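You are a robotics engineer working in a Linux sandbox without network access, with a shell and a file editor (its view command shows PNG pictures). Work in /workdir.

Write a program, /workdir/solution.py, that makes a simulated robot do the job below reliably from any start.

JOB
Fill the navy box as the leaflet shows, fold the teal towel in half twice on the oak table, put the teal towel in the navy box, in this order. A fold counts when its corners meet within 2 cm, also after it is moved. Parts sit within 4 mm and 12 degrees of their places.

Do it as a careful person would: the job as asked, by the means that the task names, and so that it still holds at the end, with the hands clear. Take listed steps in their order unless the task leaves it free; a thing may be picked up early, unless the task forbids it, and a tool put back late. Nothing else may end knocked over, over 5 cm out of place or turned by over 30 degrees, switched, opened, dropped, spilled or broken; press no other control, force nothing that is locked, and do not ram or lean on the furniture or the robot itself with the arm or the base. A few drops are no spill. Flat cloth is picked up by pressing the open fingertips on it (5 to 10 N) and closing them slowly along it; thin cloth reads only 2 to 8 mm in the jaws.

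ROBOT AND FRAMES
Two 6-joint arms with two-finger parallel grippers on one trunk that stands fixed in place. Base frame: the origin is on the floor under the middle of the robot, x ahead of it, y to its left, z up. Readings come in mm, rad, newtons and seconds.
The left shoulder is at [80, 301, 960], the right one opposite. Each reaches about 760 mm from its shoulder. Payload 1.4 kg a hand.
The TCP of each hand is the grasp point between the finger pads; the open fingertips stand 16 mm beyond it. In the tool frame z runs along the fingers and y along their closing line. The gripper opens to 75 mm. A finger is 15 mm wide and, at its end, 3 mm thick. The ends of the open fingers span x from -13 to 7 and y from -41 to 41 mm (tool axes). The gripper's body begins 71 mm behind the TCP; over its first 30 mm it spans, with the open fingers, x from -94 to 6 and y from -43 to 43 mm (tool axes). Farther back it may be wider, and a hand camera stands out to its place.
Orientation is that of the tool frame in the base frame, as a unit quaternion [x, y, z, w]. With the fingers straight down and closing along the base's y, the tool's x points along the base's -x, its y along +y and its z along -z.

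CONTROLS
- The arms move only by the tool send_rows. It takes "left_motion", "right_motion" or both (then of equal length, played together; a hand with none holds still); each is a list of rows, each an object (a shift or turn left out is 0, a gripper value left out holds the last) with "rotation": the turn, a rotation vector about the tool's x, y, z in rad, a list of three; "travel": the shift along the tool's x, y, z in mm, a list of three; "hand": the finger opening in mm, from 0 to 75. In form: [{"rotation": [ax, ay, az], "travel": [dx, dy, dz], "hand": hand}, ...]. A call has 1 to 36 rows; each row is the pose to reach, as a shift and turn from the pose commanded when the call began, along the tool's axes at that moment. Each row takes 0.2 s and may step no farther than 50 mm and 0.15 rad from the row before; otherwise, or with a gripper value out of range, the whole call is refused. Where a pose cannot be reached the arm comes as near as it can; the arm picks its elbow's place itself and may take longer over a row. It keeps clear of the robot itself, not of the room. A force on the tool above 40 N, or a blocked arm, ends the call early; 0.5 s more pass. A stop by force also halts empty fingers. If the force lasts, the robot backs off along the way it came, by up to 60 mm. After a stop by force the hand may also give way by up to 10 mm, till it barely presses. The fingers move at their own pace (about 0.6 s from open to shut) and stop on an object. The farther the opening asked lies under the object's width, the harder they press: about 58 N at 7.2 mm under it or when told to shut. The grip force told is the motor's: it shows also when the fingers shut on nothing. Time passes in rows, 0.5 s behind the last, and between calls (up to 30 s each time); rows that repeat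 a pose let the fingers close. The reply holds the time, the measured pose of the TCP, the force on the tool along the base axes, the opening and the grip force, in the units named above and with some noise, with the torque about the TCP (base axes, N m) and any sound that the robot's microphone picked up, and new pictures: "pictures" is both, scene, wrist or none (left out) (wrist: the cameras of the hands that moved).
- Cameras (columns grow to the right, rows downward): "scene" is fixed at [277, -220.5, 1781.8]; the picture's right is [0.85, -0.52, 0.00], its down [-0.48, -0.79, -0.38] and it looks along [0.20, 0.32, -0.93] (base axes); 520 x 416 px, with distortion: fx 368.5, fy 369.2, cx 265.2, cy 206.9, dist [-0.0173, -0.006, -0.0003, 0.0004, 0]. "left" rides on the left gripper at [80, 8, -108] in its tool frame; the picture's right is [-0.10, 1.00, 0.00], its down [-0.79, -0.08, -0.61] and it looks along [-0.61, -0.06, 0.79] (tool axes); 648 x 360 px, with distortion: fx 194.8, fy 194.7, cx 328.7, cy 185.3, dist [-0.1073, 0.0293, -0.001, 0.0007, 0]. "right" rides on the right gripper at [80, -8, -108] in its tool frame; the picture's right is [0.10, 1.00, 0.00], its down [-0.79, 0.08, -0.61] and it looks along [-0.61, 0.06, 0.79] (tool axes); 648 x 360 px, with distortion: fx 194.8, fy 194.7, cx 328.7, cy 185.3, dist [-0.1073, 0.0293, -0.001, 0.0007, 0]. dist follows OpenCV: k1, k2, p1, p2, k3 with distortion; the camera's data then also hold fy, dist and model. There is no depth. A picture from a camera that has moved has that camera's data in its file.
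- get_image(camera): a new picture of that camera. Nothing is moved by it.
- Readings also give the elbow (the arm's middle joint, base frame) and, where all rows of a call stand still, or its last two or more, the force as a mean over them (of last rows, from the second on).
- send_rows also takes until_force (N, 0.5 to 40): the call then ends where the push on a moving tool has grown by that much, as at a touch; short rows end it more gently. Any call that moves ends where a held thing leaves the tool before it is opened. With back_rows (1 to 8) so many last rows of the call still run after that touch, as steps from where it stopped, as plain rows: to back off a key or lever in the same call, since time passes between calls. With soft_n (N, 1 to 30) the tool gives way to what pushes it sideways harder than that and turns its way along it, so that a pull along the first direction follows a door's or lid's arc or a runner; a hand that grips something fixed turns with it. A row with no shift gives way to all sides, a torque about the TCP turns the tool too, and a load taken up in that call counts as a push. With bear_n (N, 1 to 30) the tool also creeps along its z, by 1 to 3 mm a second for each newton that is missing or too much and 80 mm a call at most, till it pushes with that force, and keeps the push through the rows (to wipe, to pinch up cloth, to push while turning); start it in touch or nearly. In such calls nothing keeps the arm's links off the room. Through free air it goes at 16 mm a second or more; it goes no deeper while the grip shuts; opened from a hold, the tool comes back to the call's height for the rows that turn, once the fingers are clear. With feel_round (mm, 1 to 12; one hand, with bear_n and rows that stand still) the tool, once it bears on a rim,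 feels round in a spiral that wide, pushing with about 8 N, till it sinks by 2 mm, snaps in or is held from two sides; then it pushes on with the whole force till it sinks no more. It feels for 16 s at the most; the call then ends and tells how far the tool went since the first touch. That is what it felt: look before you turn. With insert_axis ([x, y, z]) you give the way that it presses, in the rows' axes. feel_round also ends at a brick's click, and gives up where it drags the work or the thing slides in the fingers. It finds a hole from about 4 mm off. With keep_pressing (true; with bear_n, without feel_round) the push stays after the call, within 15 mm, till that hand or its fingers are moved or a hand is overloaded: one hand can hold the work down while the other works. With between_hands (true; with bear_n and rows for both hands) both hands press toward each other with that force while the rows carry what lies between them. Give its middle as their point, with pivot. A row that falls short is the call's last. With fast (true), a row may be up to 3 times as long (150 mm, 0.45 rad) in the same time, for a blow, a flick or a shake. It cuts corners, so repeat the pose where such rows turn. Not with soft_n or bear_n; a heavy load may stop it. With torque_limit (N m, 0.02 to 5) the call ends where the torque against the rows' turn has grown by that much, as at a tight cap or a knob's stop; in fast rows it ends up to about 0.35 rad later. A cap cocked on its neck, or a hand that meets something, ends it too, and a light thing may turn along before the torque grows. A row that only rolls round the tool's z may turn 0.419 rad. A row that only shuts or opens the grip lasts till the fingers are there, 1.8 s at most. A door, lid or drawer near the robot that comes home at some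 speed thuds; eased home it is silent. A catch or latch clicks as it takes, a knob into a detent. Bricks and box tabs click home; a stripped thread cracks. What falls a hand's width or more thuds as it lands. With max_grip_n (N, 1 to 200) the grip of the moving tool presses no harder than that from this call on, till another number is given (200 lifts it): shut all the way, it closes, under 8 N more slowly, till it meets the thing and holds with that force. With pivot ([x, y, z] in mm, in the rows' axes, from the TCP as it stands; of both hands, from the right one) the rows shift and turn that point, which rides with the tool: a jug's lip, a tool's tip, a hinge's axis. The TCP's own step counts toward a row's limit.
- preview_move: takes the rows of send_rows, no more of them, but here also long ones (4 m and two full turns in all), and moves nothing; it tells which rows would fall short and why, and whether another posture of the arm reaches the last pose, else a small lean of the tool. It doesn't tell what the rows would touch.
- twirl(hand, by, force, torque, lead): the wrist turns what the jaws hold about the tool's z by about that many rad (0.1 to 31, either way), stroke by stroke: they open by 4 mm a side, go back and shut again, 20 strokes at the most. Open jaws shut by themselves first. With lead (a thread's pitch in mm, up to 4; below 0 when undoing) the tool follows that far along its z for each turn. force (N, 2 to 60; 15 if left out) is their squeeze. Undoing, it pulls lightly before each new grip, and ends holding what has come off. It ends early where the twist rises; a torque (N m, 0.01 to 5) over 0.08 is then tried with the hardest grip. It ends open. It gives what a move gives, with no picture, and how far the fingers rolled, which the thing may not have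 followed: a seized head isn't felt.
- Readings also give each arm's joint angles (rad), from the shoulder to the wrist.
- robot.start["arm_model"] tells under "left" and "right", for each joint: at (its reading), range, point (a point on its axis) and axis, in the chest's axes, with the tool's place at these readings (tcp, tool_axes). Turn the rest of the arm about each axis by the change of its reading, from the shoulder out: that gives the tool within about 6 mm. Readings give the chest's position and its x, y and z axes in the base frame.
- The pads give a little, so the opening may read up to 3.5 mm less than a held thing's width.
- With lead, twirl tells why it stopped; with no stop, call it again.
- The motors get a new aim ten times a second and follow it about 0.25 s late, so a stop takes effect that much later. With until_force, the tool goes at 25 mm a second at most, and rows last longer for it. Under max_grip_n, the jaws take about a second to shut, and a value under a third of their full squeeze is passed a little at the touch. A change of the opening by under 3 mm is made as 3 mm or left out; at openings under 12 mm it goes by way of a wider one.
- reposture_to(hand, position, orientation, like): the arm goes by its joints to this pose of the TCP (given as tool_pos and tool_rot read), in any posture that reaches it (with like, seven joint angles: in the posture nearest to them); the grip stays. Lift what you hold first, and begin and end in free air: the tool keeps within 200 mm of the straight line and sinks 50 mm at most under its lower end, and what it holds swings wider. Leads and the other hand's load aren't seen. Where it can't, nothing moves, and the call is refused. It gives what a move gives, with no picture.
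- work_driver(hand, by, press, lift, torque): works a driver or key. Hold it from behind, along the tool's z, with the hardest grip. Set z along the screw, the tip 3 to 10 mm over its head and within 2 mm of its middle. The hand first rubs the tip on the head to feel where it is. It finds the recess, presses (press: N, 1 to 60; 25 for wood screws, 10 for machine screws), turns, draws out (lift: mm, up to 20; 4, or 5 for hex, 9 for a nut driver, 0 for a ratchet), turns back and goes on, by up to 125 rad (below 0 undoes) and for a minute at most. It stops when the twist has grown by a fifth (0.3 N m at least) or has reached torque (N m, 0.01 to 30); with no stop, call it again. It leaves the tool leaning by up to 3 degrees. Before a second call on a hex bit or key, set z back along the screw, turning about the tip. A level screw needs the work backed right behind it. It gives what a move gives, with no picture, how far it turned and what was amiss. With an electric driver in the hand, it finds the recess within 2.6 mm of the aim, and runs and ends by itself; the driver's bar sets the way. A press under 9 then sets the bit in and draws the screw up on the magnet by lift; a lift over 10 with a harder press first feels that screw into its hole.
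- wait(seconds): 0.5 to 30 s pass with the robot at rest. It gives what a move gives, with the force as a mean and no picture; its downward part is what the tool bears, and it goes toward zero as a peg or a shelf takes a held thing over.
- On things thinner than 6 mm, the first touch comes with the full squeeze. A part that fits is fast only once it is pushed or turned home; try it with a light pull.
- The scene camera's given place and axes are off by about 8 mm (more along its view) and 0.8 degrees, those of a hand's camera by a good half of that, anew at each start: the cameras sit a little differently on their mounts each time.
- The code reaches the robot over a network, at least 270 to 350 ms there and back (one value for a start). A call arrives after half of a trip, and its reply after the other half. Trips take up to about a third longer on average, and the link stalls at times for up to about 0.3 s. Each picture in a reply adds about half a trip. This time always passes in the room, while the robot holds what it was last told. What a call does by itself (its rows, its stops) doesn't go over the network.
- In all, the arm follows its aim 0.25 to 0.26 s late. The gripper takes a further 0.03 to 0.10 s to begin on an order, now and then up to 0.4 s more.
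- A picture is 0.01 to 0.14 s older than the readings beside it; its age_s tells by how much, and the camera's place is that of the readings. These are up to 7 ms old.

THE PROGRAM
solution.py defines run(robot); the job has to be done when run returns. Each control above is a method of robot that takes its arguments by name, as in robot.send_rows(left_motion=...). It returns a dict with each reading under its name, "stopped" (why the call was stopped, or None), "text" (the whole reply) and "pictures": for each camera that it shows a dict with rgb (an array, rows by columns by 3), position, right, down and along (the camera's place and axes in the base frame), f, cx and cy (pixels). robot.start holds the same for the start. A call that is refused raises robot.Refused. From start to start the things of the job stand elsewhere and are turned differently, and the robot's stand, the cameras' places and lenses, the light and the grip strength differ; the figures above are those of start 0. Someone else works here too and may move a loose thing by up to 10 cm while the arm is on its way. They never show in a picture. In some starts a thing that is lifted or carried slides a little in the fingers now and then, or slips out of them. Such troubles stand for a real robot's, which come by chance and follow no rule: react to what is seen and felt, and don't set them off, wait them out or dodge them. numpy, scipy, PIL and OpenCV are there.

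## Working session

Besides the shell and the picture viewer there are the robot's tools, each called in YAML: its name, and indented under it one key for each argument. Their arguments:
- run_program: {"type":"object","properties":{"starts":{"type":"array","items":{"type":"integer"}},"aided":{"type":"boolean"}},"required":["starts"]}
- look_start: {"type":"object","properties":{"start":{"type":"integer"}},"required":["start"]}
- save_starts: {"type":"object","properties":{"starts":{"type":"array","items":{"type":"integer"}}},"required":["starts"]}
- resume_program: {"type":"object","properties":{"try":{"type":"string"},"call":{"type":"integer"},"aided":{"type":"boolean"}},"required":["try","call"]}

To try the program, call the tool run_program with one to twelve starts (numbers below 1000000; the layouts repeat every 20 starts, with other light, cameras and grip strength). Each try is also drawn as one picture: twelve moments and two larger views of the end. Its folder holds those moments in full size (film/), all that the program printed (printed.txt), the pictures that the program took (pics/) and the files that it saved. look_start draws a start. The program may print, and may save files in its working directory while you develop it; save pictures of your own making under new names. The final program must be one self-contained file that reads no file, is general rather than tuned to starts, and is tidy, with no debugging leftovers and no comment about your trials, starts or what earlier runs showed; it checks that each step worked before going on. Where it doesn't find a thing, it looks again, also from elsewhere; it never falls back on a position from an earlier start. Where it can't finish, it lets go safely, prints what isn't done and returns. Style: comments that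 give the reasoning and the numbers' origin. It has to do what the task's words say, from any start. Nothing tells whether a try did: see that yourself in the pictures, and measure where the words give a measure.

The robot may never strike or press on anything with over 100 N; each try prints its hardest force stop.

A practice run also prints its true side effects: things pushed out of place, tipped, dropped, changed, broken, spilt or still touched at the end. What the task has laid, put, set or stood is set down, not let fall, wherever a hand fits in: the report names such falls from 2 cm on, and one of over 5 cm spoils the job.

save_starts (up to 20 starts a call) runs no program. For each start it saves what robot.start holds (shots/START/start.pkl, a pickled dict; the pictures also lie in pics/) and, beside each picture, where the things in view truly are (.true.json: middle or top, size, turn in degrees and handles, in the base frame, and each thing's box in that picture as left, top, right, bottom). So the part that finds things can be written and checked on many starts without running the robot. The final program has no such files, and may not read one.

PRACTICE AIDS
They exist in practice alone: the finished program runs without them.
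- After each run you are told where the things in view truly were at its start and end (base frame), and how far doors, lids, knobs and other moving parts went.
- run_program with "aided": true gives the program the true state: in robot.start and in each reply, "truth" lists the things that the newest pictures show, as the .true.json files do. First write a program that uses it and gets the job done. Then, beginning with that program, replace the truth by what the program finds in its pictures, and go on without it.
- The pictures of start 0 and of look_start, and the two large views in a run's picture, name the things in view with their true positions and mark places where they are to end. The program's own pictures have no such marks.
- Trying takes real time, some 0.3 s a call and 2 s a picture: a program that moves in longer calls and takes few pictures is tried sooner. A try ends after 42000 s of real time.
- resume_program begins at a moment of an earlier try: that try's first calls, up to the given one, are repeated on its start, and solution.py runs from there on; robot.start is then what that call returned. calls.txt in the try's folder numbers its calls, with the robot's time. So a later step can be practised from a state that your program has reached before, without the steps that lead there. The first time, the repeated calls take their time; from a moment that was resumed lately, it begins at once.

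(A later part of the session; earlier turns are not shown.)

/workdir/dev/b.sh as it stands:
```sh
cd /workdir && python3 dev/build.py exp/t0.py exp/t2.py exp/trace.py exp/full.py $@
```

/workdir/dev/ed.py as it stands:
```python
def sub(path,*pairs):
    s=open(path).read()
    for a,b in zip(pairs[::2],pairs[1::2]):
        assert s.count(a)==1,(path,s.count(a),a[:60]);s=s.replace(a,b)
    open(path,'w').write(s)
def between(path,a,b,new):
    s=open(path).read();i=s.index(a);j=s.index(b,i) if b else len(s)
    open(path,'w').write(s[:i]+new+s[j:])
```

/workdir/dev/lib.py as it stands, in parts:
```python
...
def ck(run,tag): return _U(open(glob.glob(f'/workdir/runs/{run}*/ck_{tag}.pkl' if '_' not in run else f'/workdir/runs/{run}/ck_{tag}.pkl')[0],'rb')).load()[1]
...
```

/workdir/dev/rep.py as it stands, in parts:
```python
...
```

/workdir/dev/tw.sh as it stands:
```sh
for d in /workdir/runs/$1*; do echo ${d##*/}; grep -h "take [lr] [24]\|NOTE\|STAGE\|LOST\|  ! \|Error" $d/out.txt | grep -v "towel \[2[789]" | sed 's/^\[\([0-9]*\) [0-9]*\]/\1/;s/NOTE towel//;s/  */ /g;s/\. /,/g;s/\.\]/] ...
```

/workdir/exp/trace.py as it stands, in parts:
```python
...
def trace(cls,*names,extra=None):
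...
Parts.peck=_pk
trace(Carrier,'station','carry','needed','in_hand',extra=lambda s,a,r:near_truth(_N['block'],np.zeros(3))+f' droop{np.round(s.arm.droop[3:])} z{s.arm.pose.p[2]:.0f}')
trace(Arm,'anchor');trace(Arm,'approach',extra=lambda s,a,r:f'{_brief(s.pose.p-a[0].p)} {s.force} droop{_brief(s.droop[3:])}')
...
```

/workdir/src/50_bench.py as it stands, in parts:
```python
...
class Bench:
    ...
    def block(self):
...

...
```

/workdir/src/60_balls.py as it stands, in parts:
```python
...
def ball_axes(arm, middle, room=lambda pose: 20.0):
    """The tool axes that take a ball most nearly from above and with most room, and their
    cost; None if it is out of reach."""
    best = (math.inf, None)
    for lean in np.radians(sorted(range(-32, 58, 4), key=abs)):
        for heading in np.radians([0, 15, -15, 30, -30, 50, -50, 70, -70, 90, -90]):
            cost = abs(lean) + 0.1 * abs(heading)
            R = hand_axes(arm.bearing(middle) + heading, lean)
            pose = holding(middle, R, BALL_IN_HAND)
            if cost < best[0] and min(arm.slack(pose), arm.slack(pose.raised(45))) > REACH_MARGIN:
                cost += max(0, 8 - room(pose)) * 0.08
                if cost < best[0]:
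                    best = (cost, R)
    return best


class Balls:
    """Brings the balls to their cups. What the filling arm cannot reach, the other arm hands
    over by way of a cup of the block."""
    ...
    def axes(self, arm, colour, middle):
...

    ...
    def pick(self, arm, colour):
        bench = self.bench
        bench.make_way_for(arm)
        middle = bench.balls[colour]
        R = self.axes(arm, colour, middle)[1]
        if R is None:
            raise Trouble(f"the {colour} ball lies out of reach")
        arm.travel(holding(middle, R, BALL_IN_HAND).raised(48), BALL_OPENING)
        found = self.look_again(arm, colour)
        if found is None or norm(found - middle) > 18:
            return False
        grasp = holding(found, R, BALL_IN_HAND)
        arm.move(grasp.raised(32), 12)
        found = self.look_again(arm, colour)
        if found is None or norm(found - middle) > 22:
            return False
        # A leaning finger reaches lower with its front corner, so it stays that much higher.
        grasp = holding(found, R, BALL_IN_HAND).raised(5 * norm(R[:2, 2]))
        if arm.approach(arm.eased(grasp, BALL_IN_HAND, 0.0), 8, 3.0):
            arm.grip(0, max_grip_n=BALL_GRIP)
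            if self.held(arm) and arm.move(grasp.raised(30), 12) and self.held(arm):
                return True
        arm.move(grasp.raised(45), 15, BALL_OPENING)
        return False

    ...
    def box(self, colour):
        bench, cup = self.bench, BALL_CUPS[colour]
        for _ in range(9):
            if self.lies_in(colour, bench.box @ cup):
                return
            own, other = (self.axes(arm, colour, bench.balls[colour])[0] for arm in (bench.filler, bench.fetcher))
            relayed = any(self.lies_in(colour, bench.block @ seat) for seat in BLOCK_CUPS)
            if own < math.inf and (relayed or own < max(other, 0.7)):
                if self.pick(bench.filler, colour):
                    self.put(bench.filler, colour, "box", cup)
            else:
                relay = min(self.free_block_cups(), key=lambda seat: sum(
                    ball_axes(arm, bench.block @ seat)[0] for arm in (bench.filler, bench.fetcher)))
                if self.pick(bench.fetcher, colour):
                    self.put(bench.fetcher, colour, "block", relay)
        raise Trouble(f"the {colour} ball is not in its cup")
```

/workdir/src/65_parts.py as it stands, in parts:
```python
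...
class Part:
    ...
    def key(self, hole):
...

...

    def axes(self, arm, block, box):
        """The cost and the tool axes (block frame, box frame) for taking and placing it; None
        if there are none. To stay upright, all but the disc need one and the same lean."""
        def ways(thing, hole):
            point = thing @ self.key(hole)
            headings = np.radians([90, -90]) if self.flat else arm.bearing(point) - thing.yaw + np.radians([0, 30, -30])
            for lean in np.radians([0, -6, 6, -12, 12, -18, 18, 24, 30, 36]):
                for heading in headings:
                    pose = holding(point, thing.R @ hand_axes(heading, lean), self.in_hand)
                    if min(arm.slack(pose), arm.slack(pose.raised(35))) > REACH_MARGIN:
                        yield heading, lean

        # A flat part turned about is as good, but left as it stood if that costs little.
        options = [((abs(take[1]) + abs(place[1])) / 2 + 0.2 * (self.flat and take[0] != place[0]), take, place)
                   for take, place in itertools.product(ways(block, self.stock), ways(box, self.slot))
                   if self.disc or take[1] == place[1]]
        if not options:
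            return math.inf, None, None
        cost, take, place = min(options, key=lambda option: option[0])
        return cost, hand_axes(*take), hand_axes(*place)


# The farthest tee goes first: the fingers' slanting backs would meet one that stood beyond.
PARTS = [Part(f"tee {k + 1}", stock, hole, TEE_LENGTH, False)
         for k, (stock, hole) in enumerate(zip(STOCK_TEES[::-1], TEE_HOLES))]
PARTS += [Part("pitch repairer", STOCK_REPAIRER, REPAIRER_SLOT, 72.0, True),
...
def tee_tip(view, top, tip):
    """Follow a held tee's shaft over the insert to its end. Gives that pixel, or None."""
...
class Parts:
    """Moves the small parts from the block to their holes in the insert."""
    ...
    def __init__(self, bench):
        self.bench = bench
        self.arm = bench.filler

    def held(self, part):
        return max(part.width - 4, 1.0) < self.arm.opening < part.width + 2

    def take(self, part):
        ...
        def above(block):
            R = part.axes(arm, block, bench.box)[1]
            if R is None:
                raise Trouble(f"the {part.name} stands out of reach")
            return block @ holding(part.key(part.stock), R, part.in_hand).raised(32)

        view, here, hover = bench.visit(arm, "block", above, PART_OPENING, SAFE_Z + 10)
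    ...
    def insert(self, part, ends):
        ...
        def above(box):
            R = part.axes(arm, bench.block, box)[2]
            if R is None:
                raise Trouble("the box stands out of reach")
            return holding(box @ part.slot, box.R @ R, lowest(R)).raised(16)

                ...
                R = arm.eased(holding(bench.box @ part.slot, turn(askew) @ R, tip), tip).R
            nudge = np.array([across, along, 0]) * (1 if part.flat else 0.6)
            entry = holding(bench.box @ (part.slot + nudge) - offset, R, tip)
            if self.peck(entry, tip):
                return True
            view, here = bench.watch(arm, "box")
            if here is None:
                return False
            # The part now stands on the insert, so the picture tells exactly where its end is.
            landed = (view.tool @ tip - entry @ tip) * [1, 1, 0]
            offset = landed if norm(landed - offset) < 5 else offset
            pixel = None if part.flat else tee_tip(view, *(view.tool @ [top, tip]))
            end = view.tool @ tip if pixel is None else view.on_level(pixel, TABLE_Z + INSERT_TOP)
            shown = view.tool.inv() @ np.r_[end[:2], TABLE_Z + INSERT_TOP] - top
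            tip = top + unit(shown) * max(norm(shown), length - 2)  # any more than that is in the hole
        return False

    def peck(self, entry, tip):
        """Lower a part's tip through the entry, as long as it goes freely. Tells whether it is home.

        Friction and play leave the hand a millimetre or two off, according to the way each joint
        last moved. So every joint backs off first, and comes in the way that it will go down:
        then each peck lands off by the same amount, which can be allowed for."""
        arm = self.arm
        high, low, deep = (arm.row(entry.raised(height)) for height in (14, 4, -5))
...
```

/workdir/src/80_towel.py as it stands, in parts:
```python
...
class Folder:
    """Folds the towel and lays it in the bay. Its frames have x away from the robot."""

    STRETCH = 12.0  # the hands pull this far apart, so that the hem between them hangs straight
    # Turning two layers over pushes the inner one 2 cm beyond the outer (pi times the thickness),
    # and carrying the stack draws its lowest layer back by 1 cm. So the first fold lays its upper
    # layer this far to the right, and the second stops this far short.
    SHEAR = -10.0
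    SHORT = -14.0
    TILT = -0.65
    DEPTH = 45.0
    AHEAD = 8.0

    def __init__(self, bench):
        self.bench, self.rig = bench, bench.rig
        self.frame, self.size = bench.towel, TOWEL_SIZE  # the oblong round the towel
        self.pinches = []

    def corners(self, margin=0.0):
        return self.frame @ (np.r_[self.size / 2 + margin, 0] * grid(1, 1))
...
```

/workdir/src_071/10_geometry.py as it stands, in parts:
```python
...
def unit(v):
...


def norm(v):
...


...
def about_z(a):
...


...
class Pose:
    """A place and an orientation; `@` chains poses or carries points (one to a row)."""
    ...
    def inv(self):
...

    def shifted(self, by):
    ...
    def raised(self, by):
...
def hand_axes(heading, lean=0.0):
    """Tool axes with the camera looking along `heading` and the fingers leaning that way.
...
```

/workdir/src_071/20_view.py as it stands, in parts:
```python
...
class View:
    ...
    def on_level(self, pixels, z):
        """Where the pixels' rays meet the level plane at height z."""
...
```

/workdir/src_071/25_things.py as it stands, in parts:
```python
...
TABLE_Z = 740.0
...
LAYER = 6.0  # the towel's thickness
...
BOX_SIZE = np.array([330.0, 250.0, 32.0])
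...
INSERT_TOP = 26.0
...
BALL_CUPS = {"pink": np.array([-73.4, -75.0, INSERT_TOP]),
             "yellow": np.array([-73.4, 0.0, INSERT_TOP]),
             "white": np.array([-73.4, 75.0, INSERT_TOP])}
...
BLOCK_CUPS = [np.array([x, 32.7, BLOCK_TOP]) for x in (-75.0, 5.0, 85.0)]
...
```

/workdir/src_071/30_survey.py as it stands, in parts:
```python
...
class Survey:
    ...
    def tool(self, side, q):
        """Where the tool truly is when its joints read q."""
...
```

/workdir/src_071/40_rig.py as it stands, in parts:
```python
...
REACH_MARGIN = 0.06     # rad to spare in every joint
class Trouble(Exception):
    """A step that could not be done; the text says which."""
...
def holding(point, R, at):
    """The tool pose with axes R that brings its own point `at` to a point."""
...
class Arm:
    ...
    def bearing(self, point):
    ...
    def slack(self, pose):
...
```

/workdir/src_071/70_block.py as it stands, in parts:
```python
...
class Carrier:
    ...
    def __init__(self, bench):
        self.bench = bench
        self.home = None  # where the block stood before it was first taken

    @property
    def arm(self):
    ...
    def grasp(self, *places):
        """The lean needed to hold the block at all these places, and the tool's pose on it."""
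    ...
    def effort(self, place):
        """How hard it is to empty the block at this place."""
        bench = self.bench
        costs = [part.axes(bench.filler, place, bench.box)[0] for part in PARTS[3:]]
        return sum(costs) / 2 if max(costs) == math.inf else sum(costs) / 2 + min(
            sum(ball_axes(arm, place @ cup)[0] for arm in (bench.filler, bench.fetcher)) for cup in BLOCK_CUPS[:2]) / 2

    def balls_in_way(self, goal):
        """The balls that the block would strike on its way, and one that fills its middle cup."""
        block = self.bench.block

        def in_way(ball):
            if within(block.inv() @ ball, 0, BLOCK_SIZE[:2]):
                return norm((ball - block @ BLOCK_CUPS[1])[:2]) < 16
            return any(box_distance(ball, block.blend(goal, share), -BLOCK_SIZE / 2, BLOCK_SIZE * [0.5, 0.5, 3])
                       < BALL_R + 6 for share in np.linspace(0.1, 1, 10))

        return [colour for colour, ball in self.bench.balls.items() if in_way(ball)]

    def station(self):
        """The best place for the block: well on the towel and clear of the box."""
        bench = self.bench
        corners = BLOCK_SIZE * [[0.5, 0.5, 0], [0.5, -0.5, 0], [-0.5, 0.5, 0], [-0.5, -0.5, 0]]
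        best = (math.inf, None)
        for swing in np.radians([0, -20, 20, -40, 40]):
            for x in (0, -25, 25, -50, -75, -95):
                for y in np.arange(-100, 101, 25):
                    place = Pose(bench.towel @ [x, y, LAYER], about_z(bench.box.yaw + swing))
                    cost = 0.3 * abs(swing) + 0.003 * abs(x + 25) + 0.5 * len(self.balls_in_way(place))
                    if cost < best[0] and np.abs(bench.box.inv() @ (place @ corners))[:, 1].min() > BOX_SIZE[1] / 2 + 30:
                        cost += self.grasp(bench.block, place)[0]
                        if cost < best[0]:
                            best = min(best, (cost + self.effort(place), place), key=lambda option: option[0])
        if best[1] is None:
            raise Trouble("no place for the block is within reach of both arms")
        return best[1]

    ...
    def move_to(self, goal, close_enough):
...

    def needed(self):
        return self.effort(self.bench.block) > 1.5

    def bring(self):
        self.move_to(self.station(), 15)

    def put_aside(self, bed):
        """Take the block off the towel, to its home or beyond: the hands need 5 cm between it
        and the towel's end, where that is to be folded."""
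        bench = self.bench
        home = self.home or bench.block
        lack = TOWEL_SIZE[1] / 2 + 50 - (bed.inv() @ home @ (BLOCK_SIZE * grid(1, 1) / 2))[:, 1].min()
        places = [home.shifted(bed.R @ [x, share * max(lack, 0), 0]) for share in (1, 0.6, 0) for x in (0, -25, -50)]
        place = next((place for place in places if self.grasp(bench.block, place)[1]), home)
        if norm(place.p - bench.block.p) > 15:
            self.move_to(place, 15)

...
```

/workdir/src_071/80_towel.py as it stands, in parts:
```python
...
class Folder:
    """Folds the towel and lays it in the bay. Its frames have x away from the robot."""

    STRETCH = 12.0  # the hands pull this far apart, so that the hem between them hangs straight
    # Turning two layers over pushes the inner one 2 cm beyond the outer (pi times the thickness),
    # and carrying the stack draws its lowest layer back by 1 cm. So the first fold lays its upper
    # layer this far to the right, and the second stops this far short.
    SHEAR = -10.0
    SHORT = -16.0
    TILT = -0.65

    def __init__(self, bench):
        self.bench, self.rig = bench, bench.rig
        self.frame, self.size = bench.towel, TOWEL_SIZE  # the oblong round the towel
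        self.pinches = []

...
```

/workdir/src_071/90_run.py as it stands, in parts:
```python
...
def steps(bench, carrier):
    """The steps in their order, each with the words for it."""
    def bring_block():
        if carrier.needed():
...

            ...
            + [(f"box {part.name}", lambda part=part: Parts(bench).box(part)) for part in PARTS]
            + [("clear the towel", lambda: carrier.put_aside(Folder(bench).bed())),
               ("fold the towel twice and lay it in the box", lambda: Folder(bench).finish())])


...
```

```bash
cd /workdir && python3 dev/rep.py 079 | grep -v "NOTE\|out of reach" | sed 's/f([^)]*)//g' | cut -c1-200 | head -70; sh dev/tw.sh 079 | sed 's/ op / /g' | cut -c1-420
```

```text
079_start41 S2     S30 look@46 b carry block@87 b b b b b balls@161 + + + + - + - - + parts@269 carry filled@294 
   [377 731]   ! stopped in row 1 (left hand): the held thing left the tool; the commanded pose is now the measur carry carry
079_start44 S4           S45 look@59 carry block@84 b b 
   [118 210] Arm.approach (P[221.  400.6 757.4]y-57.6,8,3.00) -> False [2.2, 1.0, 61.2] [1.3 0.  0.3] droop[0.0, 0.0, 0.0] 
   [119 211] Balls.pick (left,yellow) -> False  
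   [122 218] Balls.pick (left,yellow) -> False  
   [127 226] Arm.approach (P[224.4 398.  770.2]y-59.3,8,3.00) -> False [-1.8, -3.4, 40.7] [ 1.  -0.2  0.5] droop[0.0, 0.0, 0.0] 
   [128 227] Balls.pick (left,yellow) -> False  b b 
   [167 305] Balls.pick (right,white) -> False  b b balls@194 - + - + + + - + + parts@296 carry filled@324 
079_start48 S4     S35 look@47 carry block@72 b b b b b b balls@157 - + + + + + + parts@256 carry filled@283 
079_start52 S2     S30 look@41 
   [53 98]   ! stopped in row 6 (left hand): the held thing left the tool; the commanded pose is now the measured carry carry block@81 b b b b b b balls@165 + + - + - + + + parts@271 carry filled@297 
079_start53 S2     S30 look@41 carry block@66 b b b b b balls@136 + + + + + + parts@238 carry filled@264 
079_start54 S2     S30 look@41 carry block@67 b b b b b b balls@151 - + + + + - - - - - - - - - - - - - - - - 
   [268 500] Parts.insert (pitch repairer,[[-1.4, 0.0, -1.9], [5.8, 0.0, 69.7]]) -> False w3. - - - - - - - - - - - - - - - - 
   [308 585] Parts.insert (pitch repairer,[[-1.4, 0.0, -1.9], [5.8, 0.0, 69.7]]) -> False w3. - - - - - - - - - - - - - - - - 
   [348 669] Parts.insert (pitch repairer,[[-1.4, 0.0, -1.9], [5.8, 0.0, 69.7]]) -> False w3. - - - - - - - - - - - - - - - - 
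   [388 755] Parts.insert (pitch repairer,[[-1.4, 0.0, -1.9], [5.8, 0.0, 69.7]]) -> False w3. - - - - - - - - - - - - - - - - 
   [428 840] Parts.insert (pitch repairer,[[-1.4, 0.0, -1.9], [5.8, 0.0, 69.7]]) -> False w3. - - - - - - - - - - - - - - - - 
   [468 926] Parts.insert (pitch repairer,[[-1.4, 0.0, -1.9], [5.8, 0.0, 69.7]]) -> False w3. 
   [469 928]   ! stopped in row 4 (right hand): the force on the tool changed by as much as was asked; the comman carry
079_start55 S2     S30 look@44 carry block@68 b b b b b b balls@151 
079_start56 S2     S30 look@41 carry block@66 b b b b b b balls@149 - + + + - + - + + parts@253 carry filled@281 
079_start57 S2     S30 look@41 carry block@66 b b b b b b balls@149 + + + + + + parts@249 carry filled@276 
   [316 586]   ! stopped in row 15 (left hand): the held thing left the tool; the commanded pose is now the measu l 2 inset [45 58] tip [47 52] op 6.3 F 4.0 0.45/0.0 
079_start58 S2     S30 look@41 carry block@65 b b b b b b balls@148 + + + + - + - + parts@250 carry filled@276 
079_start59 S2     S30 look@41 carry block@66 b b b b b b balls@149 - - + + + + - + - - - + parts@261 carry filled@288 
   [324 629]   ! stopped in row 15 (left hand): the held thing left the tool; the commanded pose is now the measu l 2 inset [44 57] tip [47 53] op 5.9 F 4.0 0.20/0.0 
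079_start60 S2     S30 look@41 carry block@67 b b b b b b balls@151 + - - + + + + + parts@253 carry filled@280 
   [322 594]   ! stopped in row 15 (left hand): the held thing left the tool; the commanded pose is now the measu l 2 inset [44 58] tip [47 44] op 6.3 F 8.0 0.45/0.0 
079_start41
327 [146,377] L[ 0,11] R[-7,15] gap97|335 l 2 [46,58] tip [55,39] 6.8 F 8.0 0.20/0.0|342 [138,178] 2nd[0,11] 3rd[4,9] top[10,4] z[2,20,24] ** 12|349 r 4 [68,37] tip [74,42] 8.5 F 7.0 0.40/0.0|358 [158,198] 2nd[-3,12] 3rd[0,10] top[1,1] z[5,17,22] ** 12 bay[ 3,-9]|377 ! stopped in row 1 (left hand): the held thing left the tool; the commanded pose is now the measured one []|
079_start44
116 ! None ["left hand out of reach, approached as far as the arm can: row 1 (row 1: the arm would meet the robot's body; short by|118 ! None ["left hand out of reach, approached as far as the arm can: row 1 (row 1: the arm would meet the robot's body; short by|119 ! None ["left hand out of reach, approached as far as the arm can: row 1 (row 1: the arm would meet the robot's body; short by|125 ! None ["left hand out 
079_start48
317 [151,375] L[0,8] R[-5,12] gap98|325 l 2 [44,56] tip [50,34] 6.6 F 9.0 0.20/0.0|332 [142,182] 2nd[0,8] 3rd[2,5] top[4,-1] z[5,19,22] ** 10|341 r 4 [66,39] tip [74,45] 9.0 F 6.0 0.20/0.0|350 [157,200] 2nd[-3,7] 3rd[-4,5] top[-3,-3] z[6,17,21] ** 10 bay[-10,-7]|
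079_start52
53 ! stopped in row 6 (left hand): the held thing left the tool; the commanded pose is now the measured one []|330 [147,382] L[-4,9] R[-7,13] gap66|337 l 2 [42,58] tip [48,45] 6.1 F 6.0 0.20/0.0|344 [139,182] 2nd[-5,9] 3rd[4,7] top[12,3] z[5,19,25] ** 18|352 r 4 [69,38] tip [71,40] 8.4 F 9.0 0.20/0.0|361 [162,188] 2nd[-4,7] 3rd[1,4] top[6,-3] z[6,17,24] ** 14 bay[ 6,-10]|
079_start53
296 [151,383] L[ 2,10] R[-6,11] gap144|302 l 2 [44,62] tip [49,54] 6.8 F 3.0 0.25/0.0|309 [142,178] 2nd[1,11] 3rd[0,4] top[6,-4] z[5,15,21] ** 16|318 r 4 [68,38] tip [78,42] 7.9 F 8.0 0.45/0.0|327 [161,201] 2nd[-2,8] 3rd[-6,2] top[-3,-7] z[6,15,21] ** 15 bay[ 3,-15]|
079_start54
468 NOTE box pitch repairer the pitch repairer is not in its place|469 ! stopped in row 4 (right hand): the force on the tool changed by as much as was asked; the commanded pose now lies on the row|
079_start55
151 NOTE box tee 1 the tee 1 stands out of reach|
079_start56
314 [148,382] L[0,9] R[-6,13] gap98|321 l 2 [43,58] tip [50,39] 4.3 F 9.0 0.20/0.0|321 NOTE put_down [4.3]|326 [147,372] L[1,9] R[-10,5] gap121|334 l 2 [46,57] tip [53,45] 9.0 F 5.0 0.20/0.0|341 [146,186] 2nd[1,9] 3rd[17,26] top[16,14] z[4,12,16] ** 31|349 r 4 [70,41] tip [73,41] 10.5 F 9.0 0.20/0.0|358 [162,192] 2nd[-5,-7] 3rd[7,10] top[5,-3] z[5,15,18] ** 21 bay[ 3,-7]|
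079_start57
310 [150,384] L[0,9] R[-7,12] gap119|316 ! stopped in row 15 (left hand): the held thing left the tool; the commanded pose is now the measured one []|317 l 2 [45,58] tip [47,52] 6.3 F 4.0 0.45/0.0|325 [139,186] 2nd[0,9] 3rd[3,3] top[11,1] z[5,18,24] ** 14|333 r 4 [68,36] tip [75,43] 8.5 F 8.0 0.60/0.0|342 [164,186] 2nd[-6,5] 3rd[-7,-8] top[-1,-3] z[5,17,25] ** 13 bay[ -5,-10]|
079_start58
309 [148,381] L[-4,10] R[-8,13] gap170|317 l 2 [43,57] tip [47,42] 6.9 F 6.0 0.20/0.0|324 [138,178] 2nd[-5,8] 3rd[-3,-1] top[6,-2] z[4,19,26] ** 15|333 r 4 [68,39] tip [74,46] 8.7 F 8.0 0.30/0.0|342 [169,194] 2nd[-7,5] 3rd[-7,1] top[2,4] z[5,17,25] ** 9 bay[ -1,-15]|
079_start59
319 [151,381] L[3,9] R[ 0,13] gap75|324 ! stopped in row 15 (left hand): the held thing left the tool; the commanded pose is now the measured one []|325 l 2 [44,57] tip [47,53] 5.9 F 4.0 0.20/0.0|333 [142,182] 2nd[3,9] 3rd[11,9] top[4,0] z[4,22,22] ** 14|343 r 4 [66,36] tip [74,41] 8.4 F 8.0 0.20/0.0|352 [153,200] 2nd[-1,8] 3rd[3,6] top[-3,-5] z[5,19,20] ** 13 bay[ -9,-11]|
079_start60
314 [150,383] L[-2,9] R[-6,12] gap117|322 ! stopped in row 15 (left hand): the held thing left the tool; the commanded pose is now the measured one []|323 l 2 [44,58] tip [47,44] 6.3 F 8.0 0.45/0.0|331 [138,186] 2nd[-2,8] 3rd[3,4] top[7,-2] z[5,20,24] ** 13|339 r 4 [69,38] tip [78,43] 8.0 F 8.0 0.50/0.0|348 [166,199] 2nd[-5,7] 3rd[-4,5] top[-3,-2] z[5,18,22] ** 9 bay[-5,-4]|
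```

```bash
cd /workdir && grep -h "Carrier\.\(station\|carry\|needed\)\|NOTE\|  ! " runs/079_start55/out.txt | sed 's/  */ /g' | cut -c1-210; grep -A12 -h "Parts.take (pitch" runs/079_start54/out.txt | sed 's/  */ /g' | cut -c1-170 | head -24
```

```text
[44 89] Carrier.needed () -> True T[375.0, 432.0, 751.0]t0z[740.0, 762.0] droop[0. 0. 0.] z961
[44 89] Carrier.station () -> P[371.5 41.8 746. ]y20.0 T[375.0, 432.0, 751.0]t0z[740.0, 762.0] droop[0. 0. 0.] z961
[68 127] Carrier.carry (P[371.5 41.8 746. ]y20.0) -> None T[380.0, 49.0, 756.0]t0z[745.0, 767.0] droop[0. 0. 0.] z816
[151 298] NOTE box tee 1 the tee 1 stands out of reach
[176 338] Carrier.carry (P[367.2 431.5 740. ]y-0.2) -> None T[376.0, 432.0, 751.0]t0z[740.0, 762.0] droop[0. 0. 0.] z810
[228 411] Parts.take (pitch repairer) -> [[-1.4, 0.0, -1.9], [5.8, 0.0, 69.7]] w3.0
[231 423] lastmiss None tip [5.8, 0.0, 69.7] False at [-3.0, 1.0, 1.2] F [-1. 0.4 7.2]
[235 431] lastmiss None tip [5.6, 0.0, 71.8] False at [-3.4, 3.4, -13.6] F [-0.3 0.2 5. ]
[237 436] lastmiss None tip [8.5, -0.1, 67.4] False at [-1.1, 2.4, 4.2] F [-0.7 -0.5 9.6]
[239 440] lastmiss None tip [7.9, -0.1, 71.7] False at [-0.7, 0.3, 0.1] F [-0.7 -1.4 7.2]
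[243 448] lastmiss None tip [7.9, -0.1, 71.7] False at [-1.3, 4.1, -12.9] F [-1. 0.2 7.2]
[245 452] lastmiss None tip [11.0, -0.2, 67.0] False at [-0.7, 2.5, 4.9] F [-0.8 -1.5 9.8]
[247 457] lastmiss None tip [10.3, -0.2, 72.1] False at [-1.9, 1.1, -0.0] F [ 0.3 -1.3 4.8]
[249 462] lastmiss None tip [10.3, -0.2, 72.1] False at [-1.9, 0.8, -0.3] F [ 0.1 -1.3 6.5]
[253 469] lastmiss None tip [10.4, -0.2, 72.0] False at [-2.1, 4.9, -12.7] F [-1.1 0.2 6.9]
[255 474] lastmiss None tip [13.6, -0.3, 66.4] False at [-1.0, 3.1, 5.4] F [-0.4 -1.5 12.5]
[257 478] lastmiss None tip [12.8, -0.3, 72.5] False at [-1.6, 0.2, -0.1] F [ 0.5 -0.4 6.1]
[259 483] lastmiss None tip [12.9, -0.3, 72.0] False at [-2.3, 2.2, 0.1] F [ 0.2 -0.9 7.2]
```

```bash
cd /workdir && for r in 068 071 077 078 079; do sh dev/tw.sh $r | grep "put_down" | sed 's/ op / /g;s/[0-9]* ! [^|]*|//g;s/z\[[^]]*\]//g' | cut -c1-400; done; cat runs/079*/out.txt | grep " 1 inset" | sed 's/.* op //' | cut -d' ' -f1 | sort -n | tr '\n' ' '; cat exp/t2.py | head -60
```

```text
330 [149,382] L[3,8] R[ 1,12] gap106|337 l 2 [58,57] tip [64,45] 7.0 F 6.0 0.20/0.0|344 [141,181] 2nd[4,10] 3rd[0,6] top[4,6]  ** 11|361 r 4 [74,51] tip [74,31] 49.9 F 10.0 0.65/0.0|361 NOTE put_down [49.9]|366 [141,180] 2nd[4,10] 3rd[-1,5] top[2,3]  ** 11|383 r 4 [67,42] tip [74,46] 8.6 F 7.0 0.40/0.0|392 [150,189] 2nd[-1,8] 3rd[-7,0] top[-7,-4]  ** 13 bay[-6,0]|
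314 [148,382] L[0,9] R[-6,13] gap98|321 l 2 [43,58] tip [50,39] 4.3 F 9.0 0.20/0.0|321 NOTE put_down [4.3]|326 [147,372] L[1,9] R[-10,5] gap121|334 l 2 [46,57] tip [53,45] 9.0 F 5.0 0.20/0.0|341 [146,186] 2nd[1,9] 3rd[17,26] top[16,14]  ** 31|349 r 4 [70,41] tip [73,41] 10.5 F 9.0 0.20/0.0|358 [162,192] 2nd[-5,-7] 3rd[7,10] top[5,-3]  ** 21 bay[ 3,-7]|
3.8 3.9 3.9 3.9 3.9 4.1 4.1 4.1 4.1 4.1 4.2 4.2 4.2 4.3 4.3 4.3 4.3 4.4 4.4 4.8 def rel(a):
    C=truec();d=np.round(C-C[3]).astype(int);sp=max(norm((C[i]-C[j])[:2]) for i,j in a)
    return f"2nd{d[0,:2].tolist()} 3rd{d[1,:2].tolist()} top{d[2,:2].tolist()} z{np.round(C[:3,2]-C[3,2]).astype(int).tolist()} ** {sp:.0f}".replace(', ',',')
F1=[(0,3),(1,2)];F2=list(itertools.combinations(range(4),2))
_take=Pinch.take
def take(self,corner):
    C=truec();e=np.zeros(3) if C is None else min(C-corner.p,key=lambda v:norm(v[:2]))
    try: _take(self,corner)
    finally: say(' take',self.arm.side[0],self.layers,'inset',self.inset[:2].round(),'tip',(corner.inv()@self.tip)[:2].round(),'op',self.arm.opening,'F',self.arm.force[2].round(),f'{self.lean:.2f}/{self.heading}')
Pinch.take=take
_foot=Folder.foot
def foot(self,guess,reach):
    r=_foot(self,guess,reach);C=truec();fr=r or guess
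    say(' foot',None if r is None else (r.p-guess.p)[:2].round(),'' if C is None else np.round(fr.inv()@C[[3,2]])[:,:2].tolist());return r
Folder.foot=foot
```

```bash
cd /workdir && cat > dev/x.py <<'E'
from ed import *
P='src/65_parts.py'
between(P,'    def axes(self, arm, block, box):','\n\n# The farthest tee','''    def ways(self, arm, thing, hole):
        """The headings (in the thing's frame) and leans at which an arm can hold it in a hole."""
        point = thing @ self.key(hole)
        ahead = 0.0 if self.flat else arm.bearing(point) - thing.yaw
        for lean in np.radians([0, -6, 6, -12, 12, -18, 18, 24, 30, 36]):
            for heading in ahead + np.radians([90, -90] if self.flat else [0, 30, -30]):
                pose = holding(point, thing.R @ hand_axes(heading, lean), self.in_hand)
                if min(arm.slack(pose), arm.slack(pose.raised(35))) > REACH_MARGIN:
                    yield heading, lean

    def plan(self, arm, block, box, taken=None):
        """The cost, the way to take it (unless that is given) and the way to place it; None if
        there are none. To stay upright, all but the disc need one and the same lean for both."""
        takes = [taken] if taken else self.ways(arm, block, self.stock)
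        # A flat part turned about is as good, but left as it stood if that costs little.
        options = [((abs(take[1]) + abs(place[1])) / 2 + 0.2 * (self.flat and take[0] != place[0]), take, place)
                   for take, place in itertools.product(takes, self.ways(arm, box, self.slot))
                   if self.disc or take[1] == place[1]]
        return min(options, key=lambda option: option[0], default=(math.inf, None, None))
''')
sub(P,'''        self.arm = bench.filler

''','''        self.arm = bench.filler
        self.taken = None  # the way in which the part was taken

''','''            R = part.axes(arm, block, bench.box)[1]
            if R is None:
                raise Trouble(f"the {part.name} stands out of reach")
            return block @ holding(part.key(part.stock), R, part.in_hand).raised(32)
''','''            self.taken = part.plan(arm, block, bench.box)[1]
            if self.taken is None:
                raise Trouble(f"the {part.name} stands out of reach")
            return block @ holding(part.key(part.stock), hand_axes(*self.taken), part.in_hand).raised(32)
''','''            R = part.axes(arm, bench.block, box)[2]
            if R is None:
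                raise Trouble("the box stands out of reach")
''','''            way = part.plan(arm, bench.block, box, self.taken)[2]
            if way is None:
                raise Trouble("the box stands out of reach")
            R = hand_axes(*way)
''')
between(P,"            # The part now stands on the insert, so","        return False\n\n    def peck",'''            end = view.tool @ tip
            if end[2] < TABLE_Z + INSERT_TOP - 6:
                end = bench.box @ part.slot  # it has found the hole, but binds in it
            else:
                # It stands on the insert, so the picture tells exactly where a tee's end is.
                landed = (end - entry @ tip) * [1, 1, 0]
                offset = landed if norm(landed - offset) < 5 else offset
                pixel = None if part.flat else tee_tip(view, *(view.tool @ [top, tip]))
                end = end if pixel is None else view.on_level(pixel, TABLE_Z + INSERT_TOP)
            shown = view.tool.inv() @ np.r_[end[:2], TABLE_Z + INSERT_TOP] - top
            tip = top + unit(shown) * max(norm(shown), length - 2)
''')
B='src/70_block.py'
between(B,'''        costs = [part.axes(bench.filler''','\n    def balls_in_way','''        cost = 0.0
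        for part in PARTS:
            cost += part.plan(bench.filler, place, bench.box)[0] / (2 if part.flat else 8)
            if cost == math.inf:
                return cost
        return cost + min(sum(ball_axes(arm, place @ cup)[0] for arm in (bench.filler, bench.fetcher))
                          for cup in BLOCK_CUPS[:2]) / 2
''')
between(B,'''        best = (math.inf, None)
        for swing''','''        if best[1] is None:
            raise Trouble("no place''','''        best = (math.inf, None)
        for swing, x, y in itertools.product(np.radians([0, -20, 20, -40, 40]), (-25, 0, -50, 25, -75, -95),
                                             range(-100, 101, 25)):
            place = Pose(bench.towel @ [x, y, LAYER], about_z(bench.box.yaw + swing))
            if np.abs(bench.box.inv() @ (place @ corners))[:, 1].min() < BOX_SIZE[1] / 2 + 30:
                continue
            cost = 0.3 * abs(swing) + 0.003 * abs(x + 25) + 0.5 * len(self.balls_in_way(place))
            # The block may land 15 mm off; if that could put a part out of reach, it costs more.
            farther = place.shifted(about_z(bench.filler.bearing(place.p)) @ [15, 0, 0])
            for more in (lambda: self.grasp(bench.block, place)[0], lambda: self.effort(place),
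                         lambda: 0.6 * (self.effort(farther) == math.inf)):
                cost += more() if cost < best[0] else 0.0
            if cost < best[0]:
                best = (cost, place)
''')
between(B,'    def needed(self):','    def put_aside','''    def bring(self):
        if self.effort(self.bench.block) > 1.5:
            self.move_to(self.station(), 15)

    def serve(self, part):
        """Bring the block again if it has come to stand where the part cannot be reached."""
        if part.plan(self.bench.filler, self.bench.block, self.bench.box)[1] is None:
            self.bring()

''')
between('src/90_run.py','    def bring_block():','''            + [("clear the towel"''','''    def box_part(part):
        carrier.serve(part)
        Parts(bench).box(part)

    return ([("look round", bench.look_round), ("bring the block within reach", carrier.bring)]
            + [(f"box the {colour} ball", partial(Balls(bench).box, colour)) for colour in BALL_CUPS]
            + [(f"box {part.name}", partial(box_part, part)) for part in PARTS]
''')
sub('src/60_balls.py','for _ in range(9):','for _ in range(12):')
sub('src/80_towel.py','SHORT = -14.0','SHORT = -16.0','AHEAD = 8.0','AHEAD = 6.5')
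sub('exp/trace.py',"'needed',","")
E
python3 dev/x.py; grep -n "\.axes(\|needed" src/* exp/t*.py | grep -v "self.axes"; cat > dev/x.py <<'E'
from lib import *
import time
for s in (55,44,57,58,59,60,54):
    b,c=ck(f'079_start{s}','look');t=time.time();p=c.station();print(s,p.p,round(math.degrees(p.yaw)),round(c.effort(p),2),round(time.time()-t,1),[np.degrees(q.plan(b.filler,p,b.box)[1][1]).round() for q in PARTS],ck(f'079_start{s}','block')[0].block.p)
E
python3 dev/x.py | sed 's/np.float64//g'
```

```text
src/70_block.py:20:        """The lean needed to hold the block at all these places, and the tool's pose on it."""
55 [326.57  43.38 746.  ] 20 0.05 2.8 [(-6.0), (0.0), (0.0), (-18.0), (0.0), (0.0)] [368.48  43.47 746.44]
44 [340.29  38.44 746.  ] 20 0.01 2.1 [(0.0), (0.0), (0.0), (-6.0), (0.0), (0.0)] [338.15  41.63 746.9 ]
57 [482.44  -6.64 746.  ] -20 0.41 7.4 [(12.0), (6.0), (0.0), (0.0), (18.0), (30.0)] [481.93  -6.67 747.1 ]
58 [425.5  -24.95 746.  ] 0 0.0 1.6 [(0.0), (0.0), (0.0), (0.0), (0.0), (0.0)] [426.36 -22.92 748.18]
59 [331.54  36.81 746.  ] 19 0.05 2.6 [(-6.0), (0.0), (0.0), (-18.0), (0.0), (0.0)] [354.26  38.92 747.2 ]
60 [426.56 -47.32 746.  ] 0 0.0 2.2 [(0.0), (0.0), (0.0), (0.0), (0.0), (0.0)] [427.29 -43.4  747.06]
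54 [438.54 -32.56 746.  ] 0 0.0 1.8 [(0.0), (0.0), (0.0), (0.0), (0.0), (0.0)] [439.14 -29.94 746.23]
```

```bash
cd /workdir && cat > dev/x.py <<'E'
from ed import *
B='src/70_block.py'
sub(B,'        for part in PARTS:\n','        for part in self.parts:\n','''first taken
''','''first taken
        self.parts = PARTS  # those that it has yet to deliver
''','''[1] is None:
            self.bring()''','''[1] is None:
            self.parts = PARTS[PARTS.index(part):]
            self.bring()''')
E
python3 dev/x.py; sh dev/b.sh
```

```text
2539 lines
```

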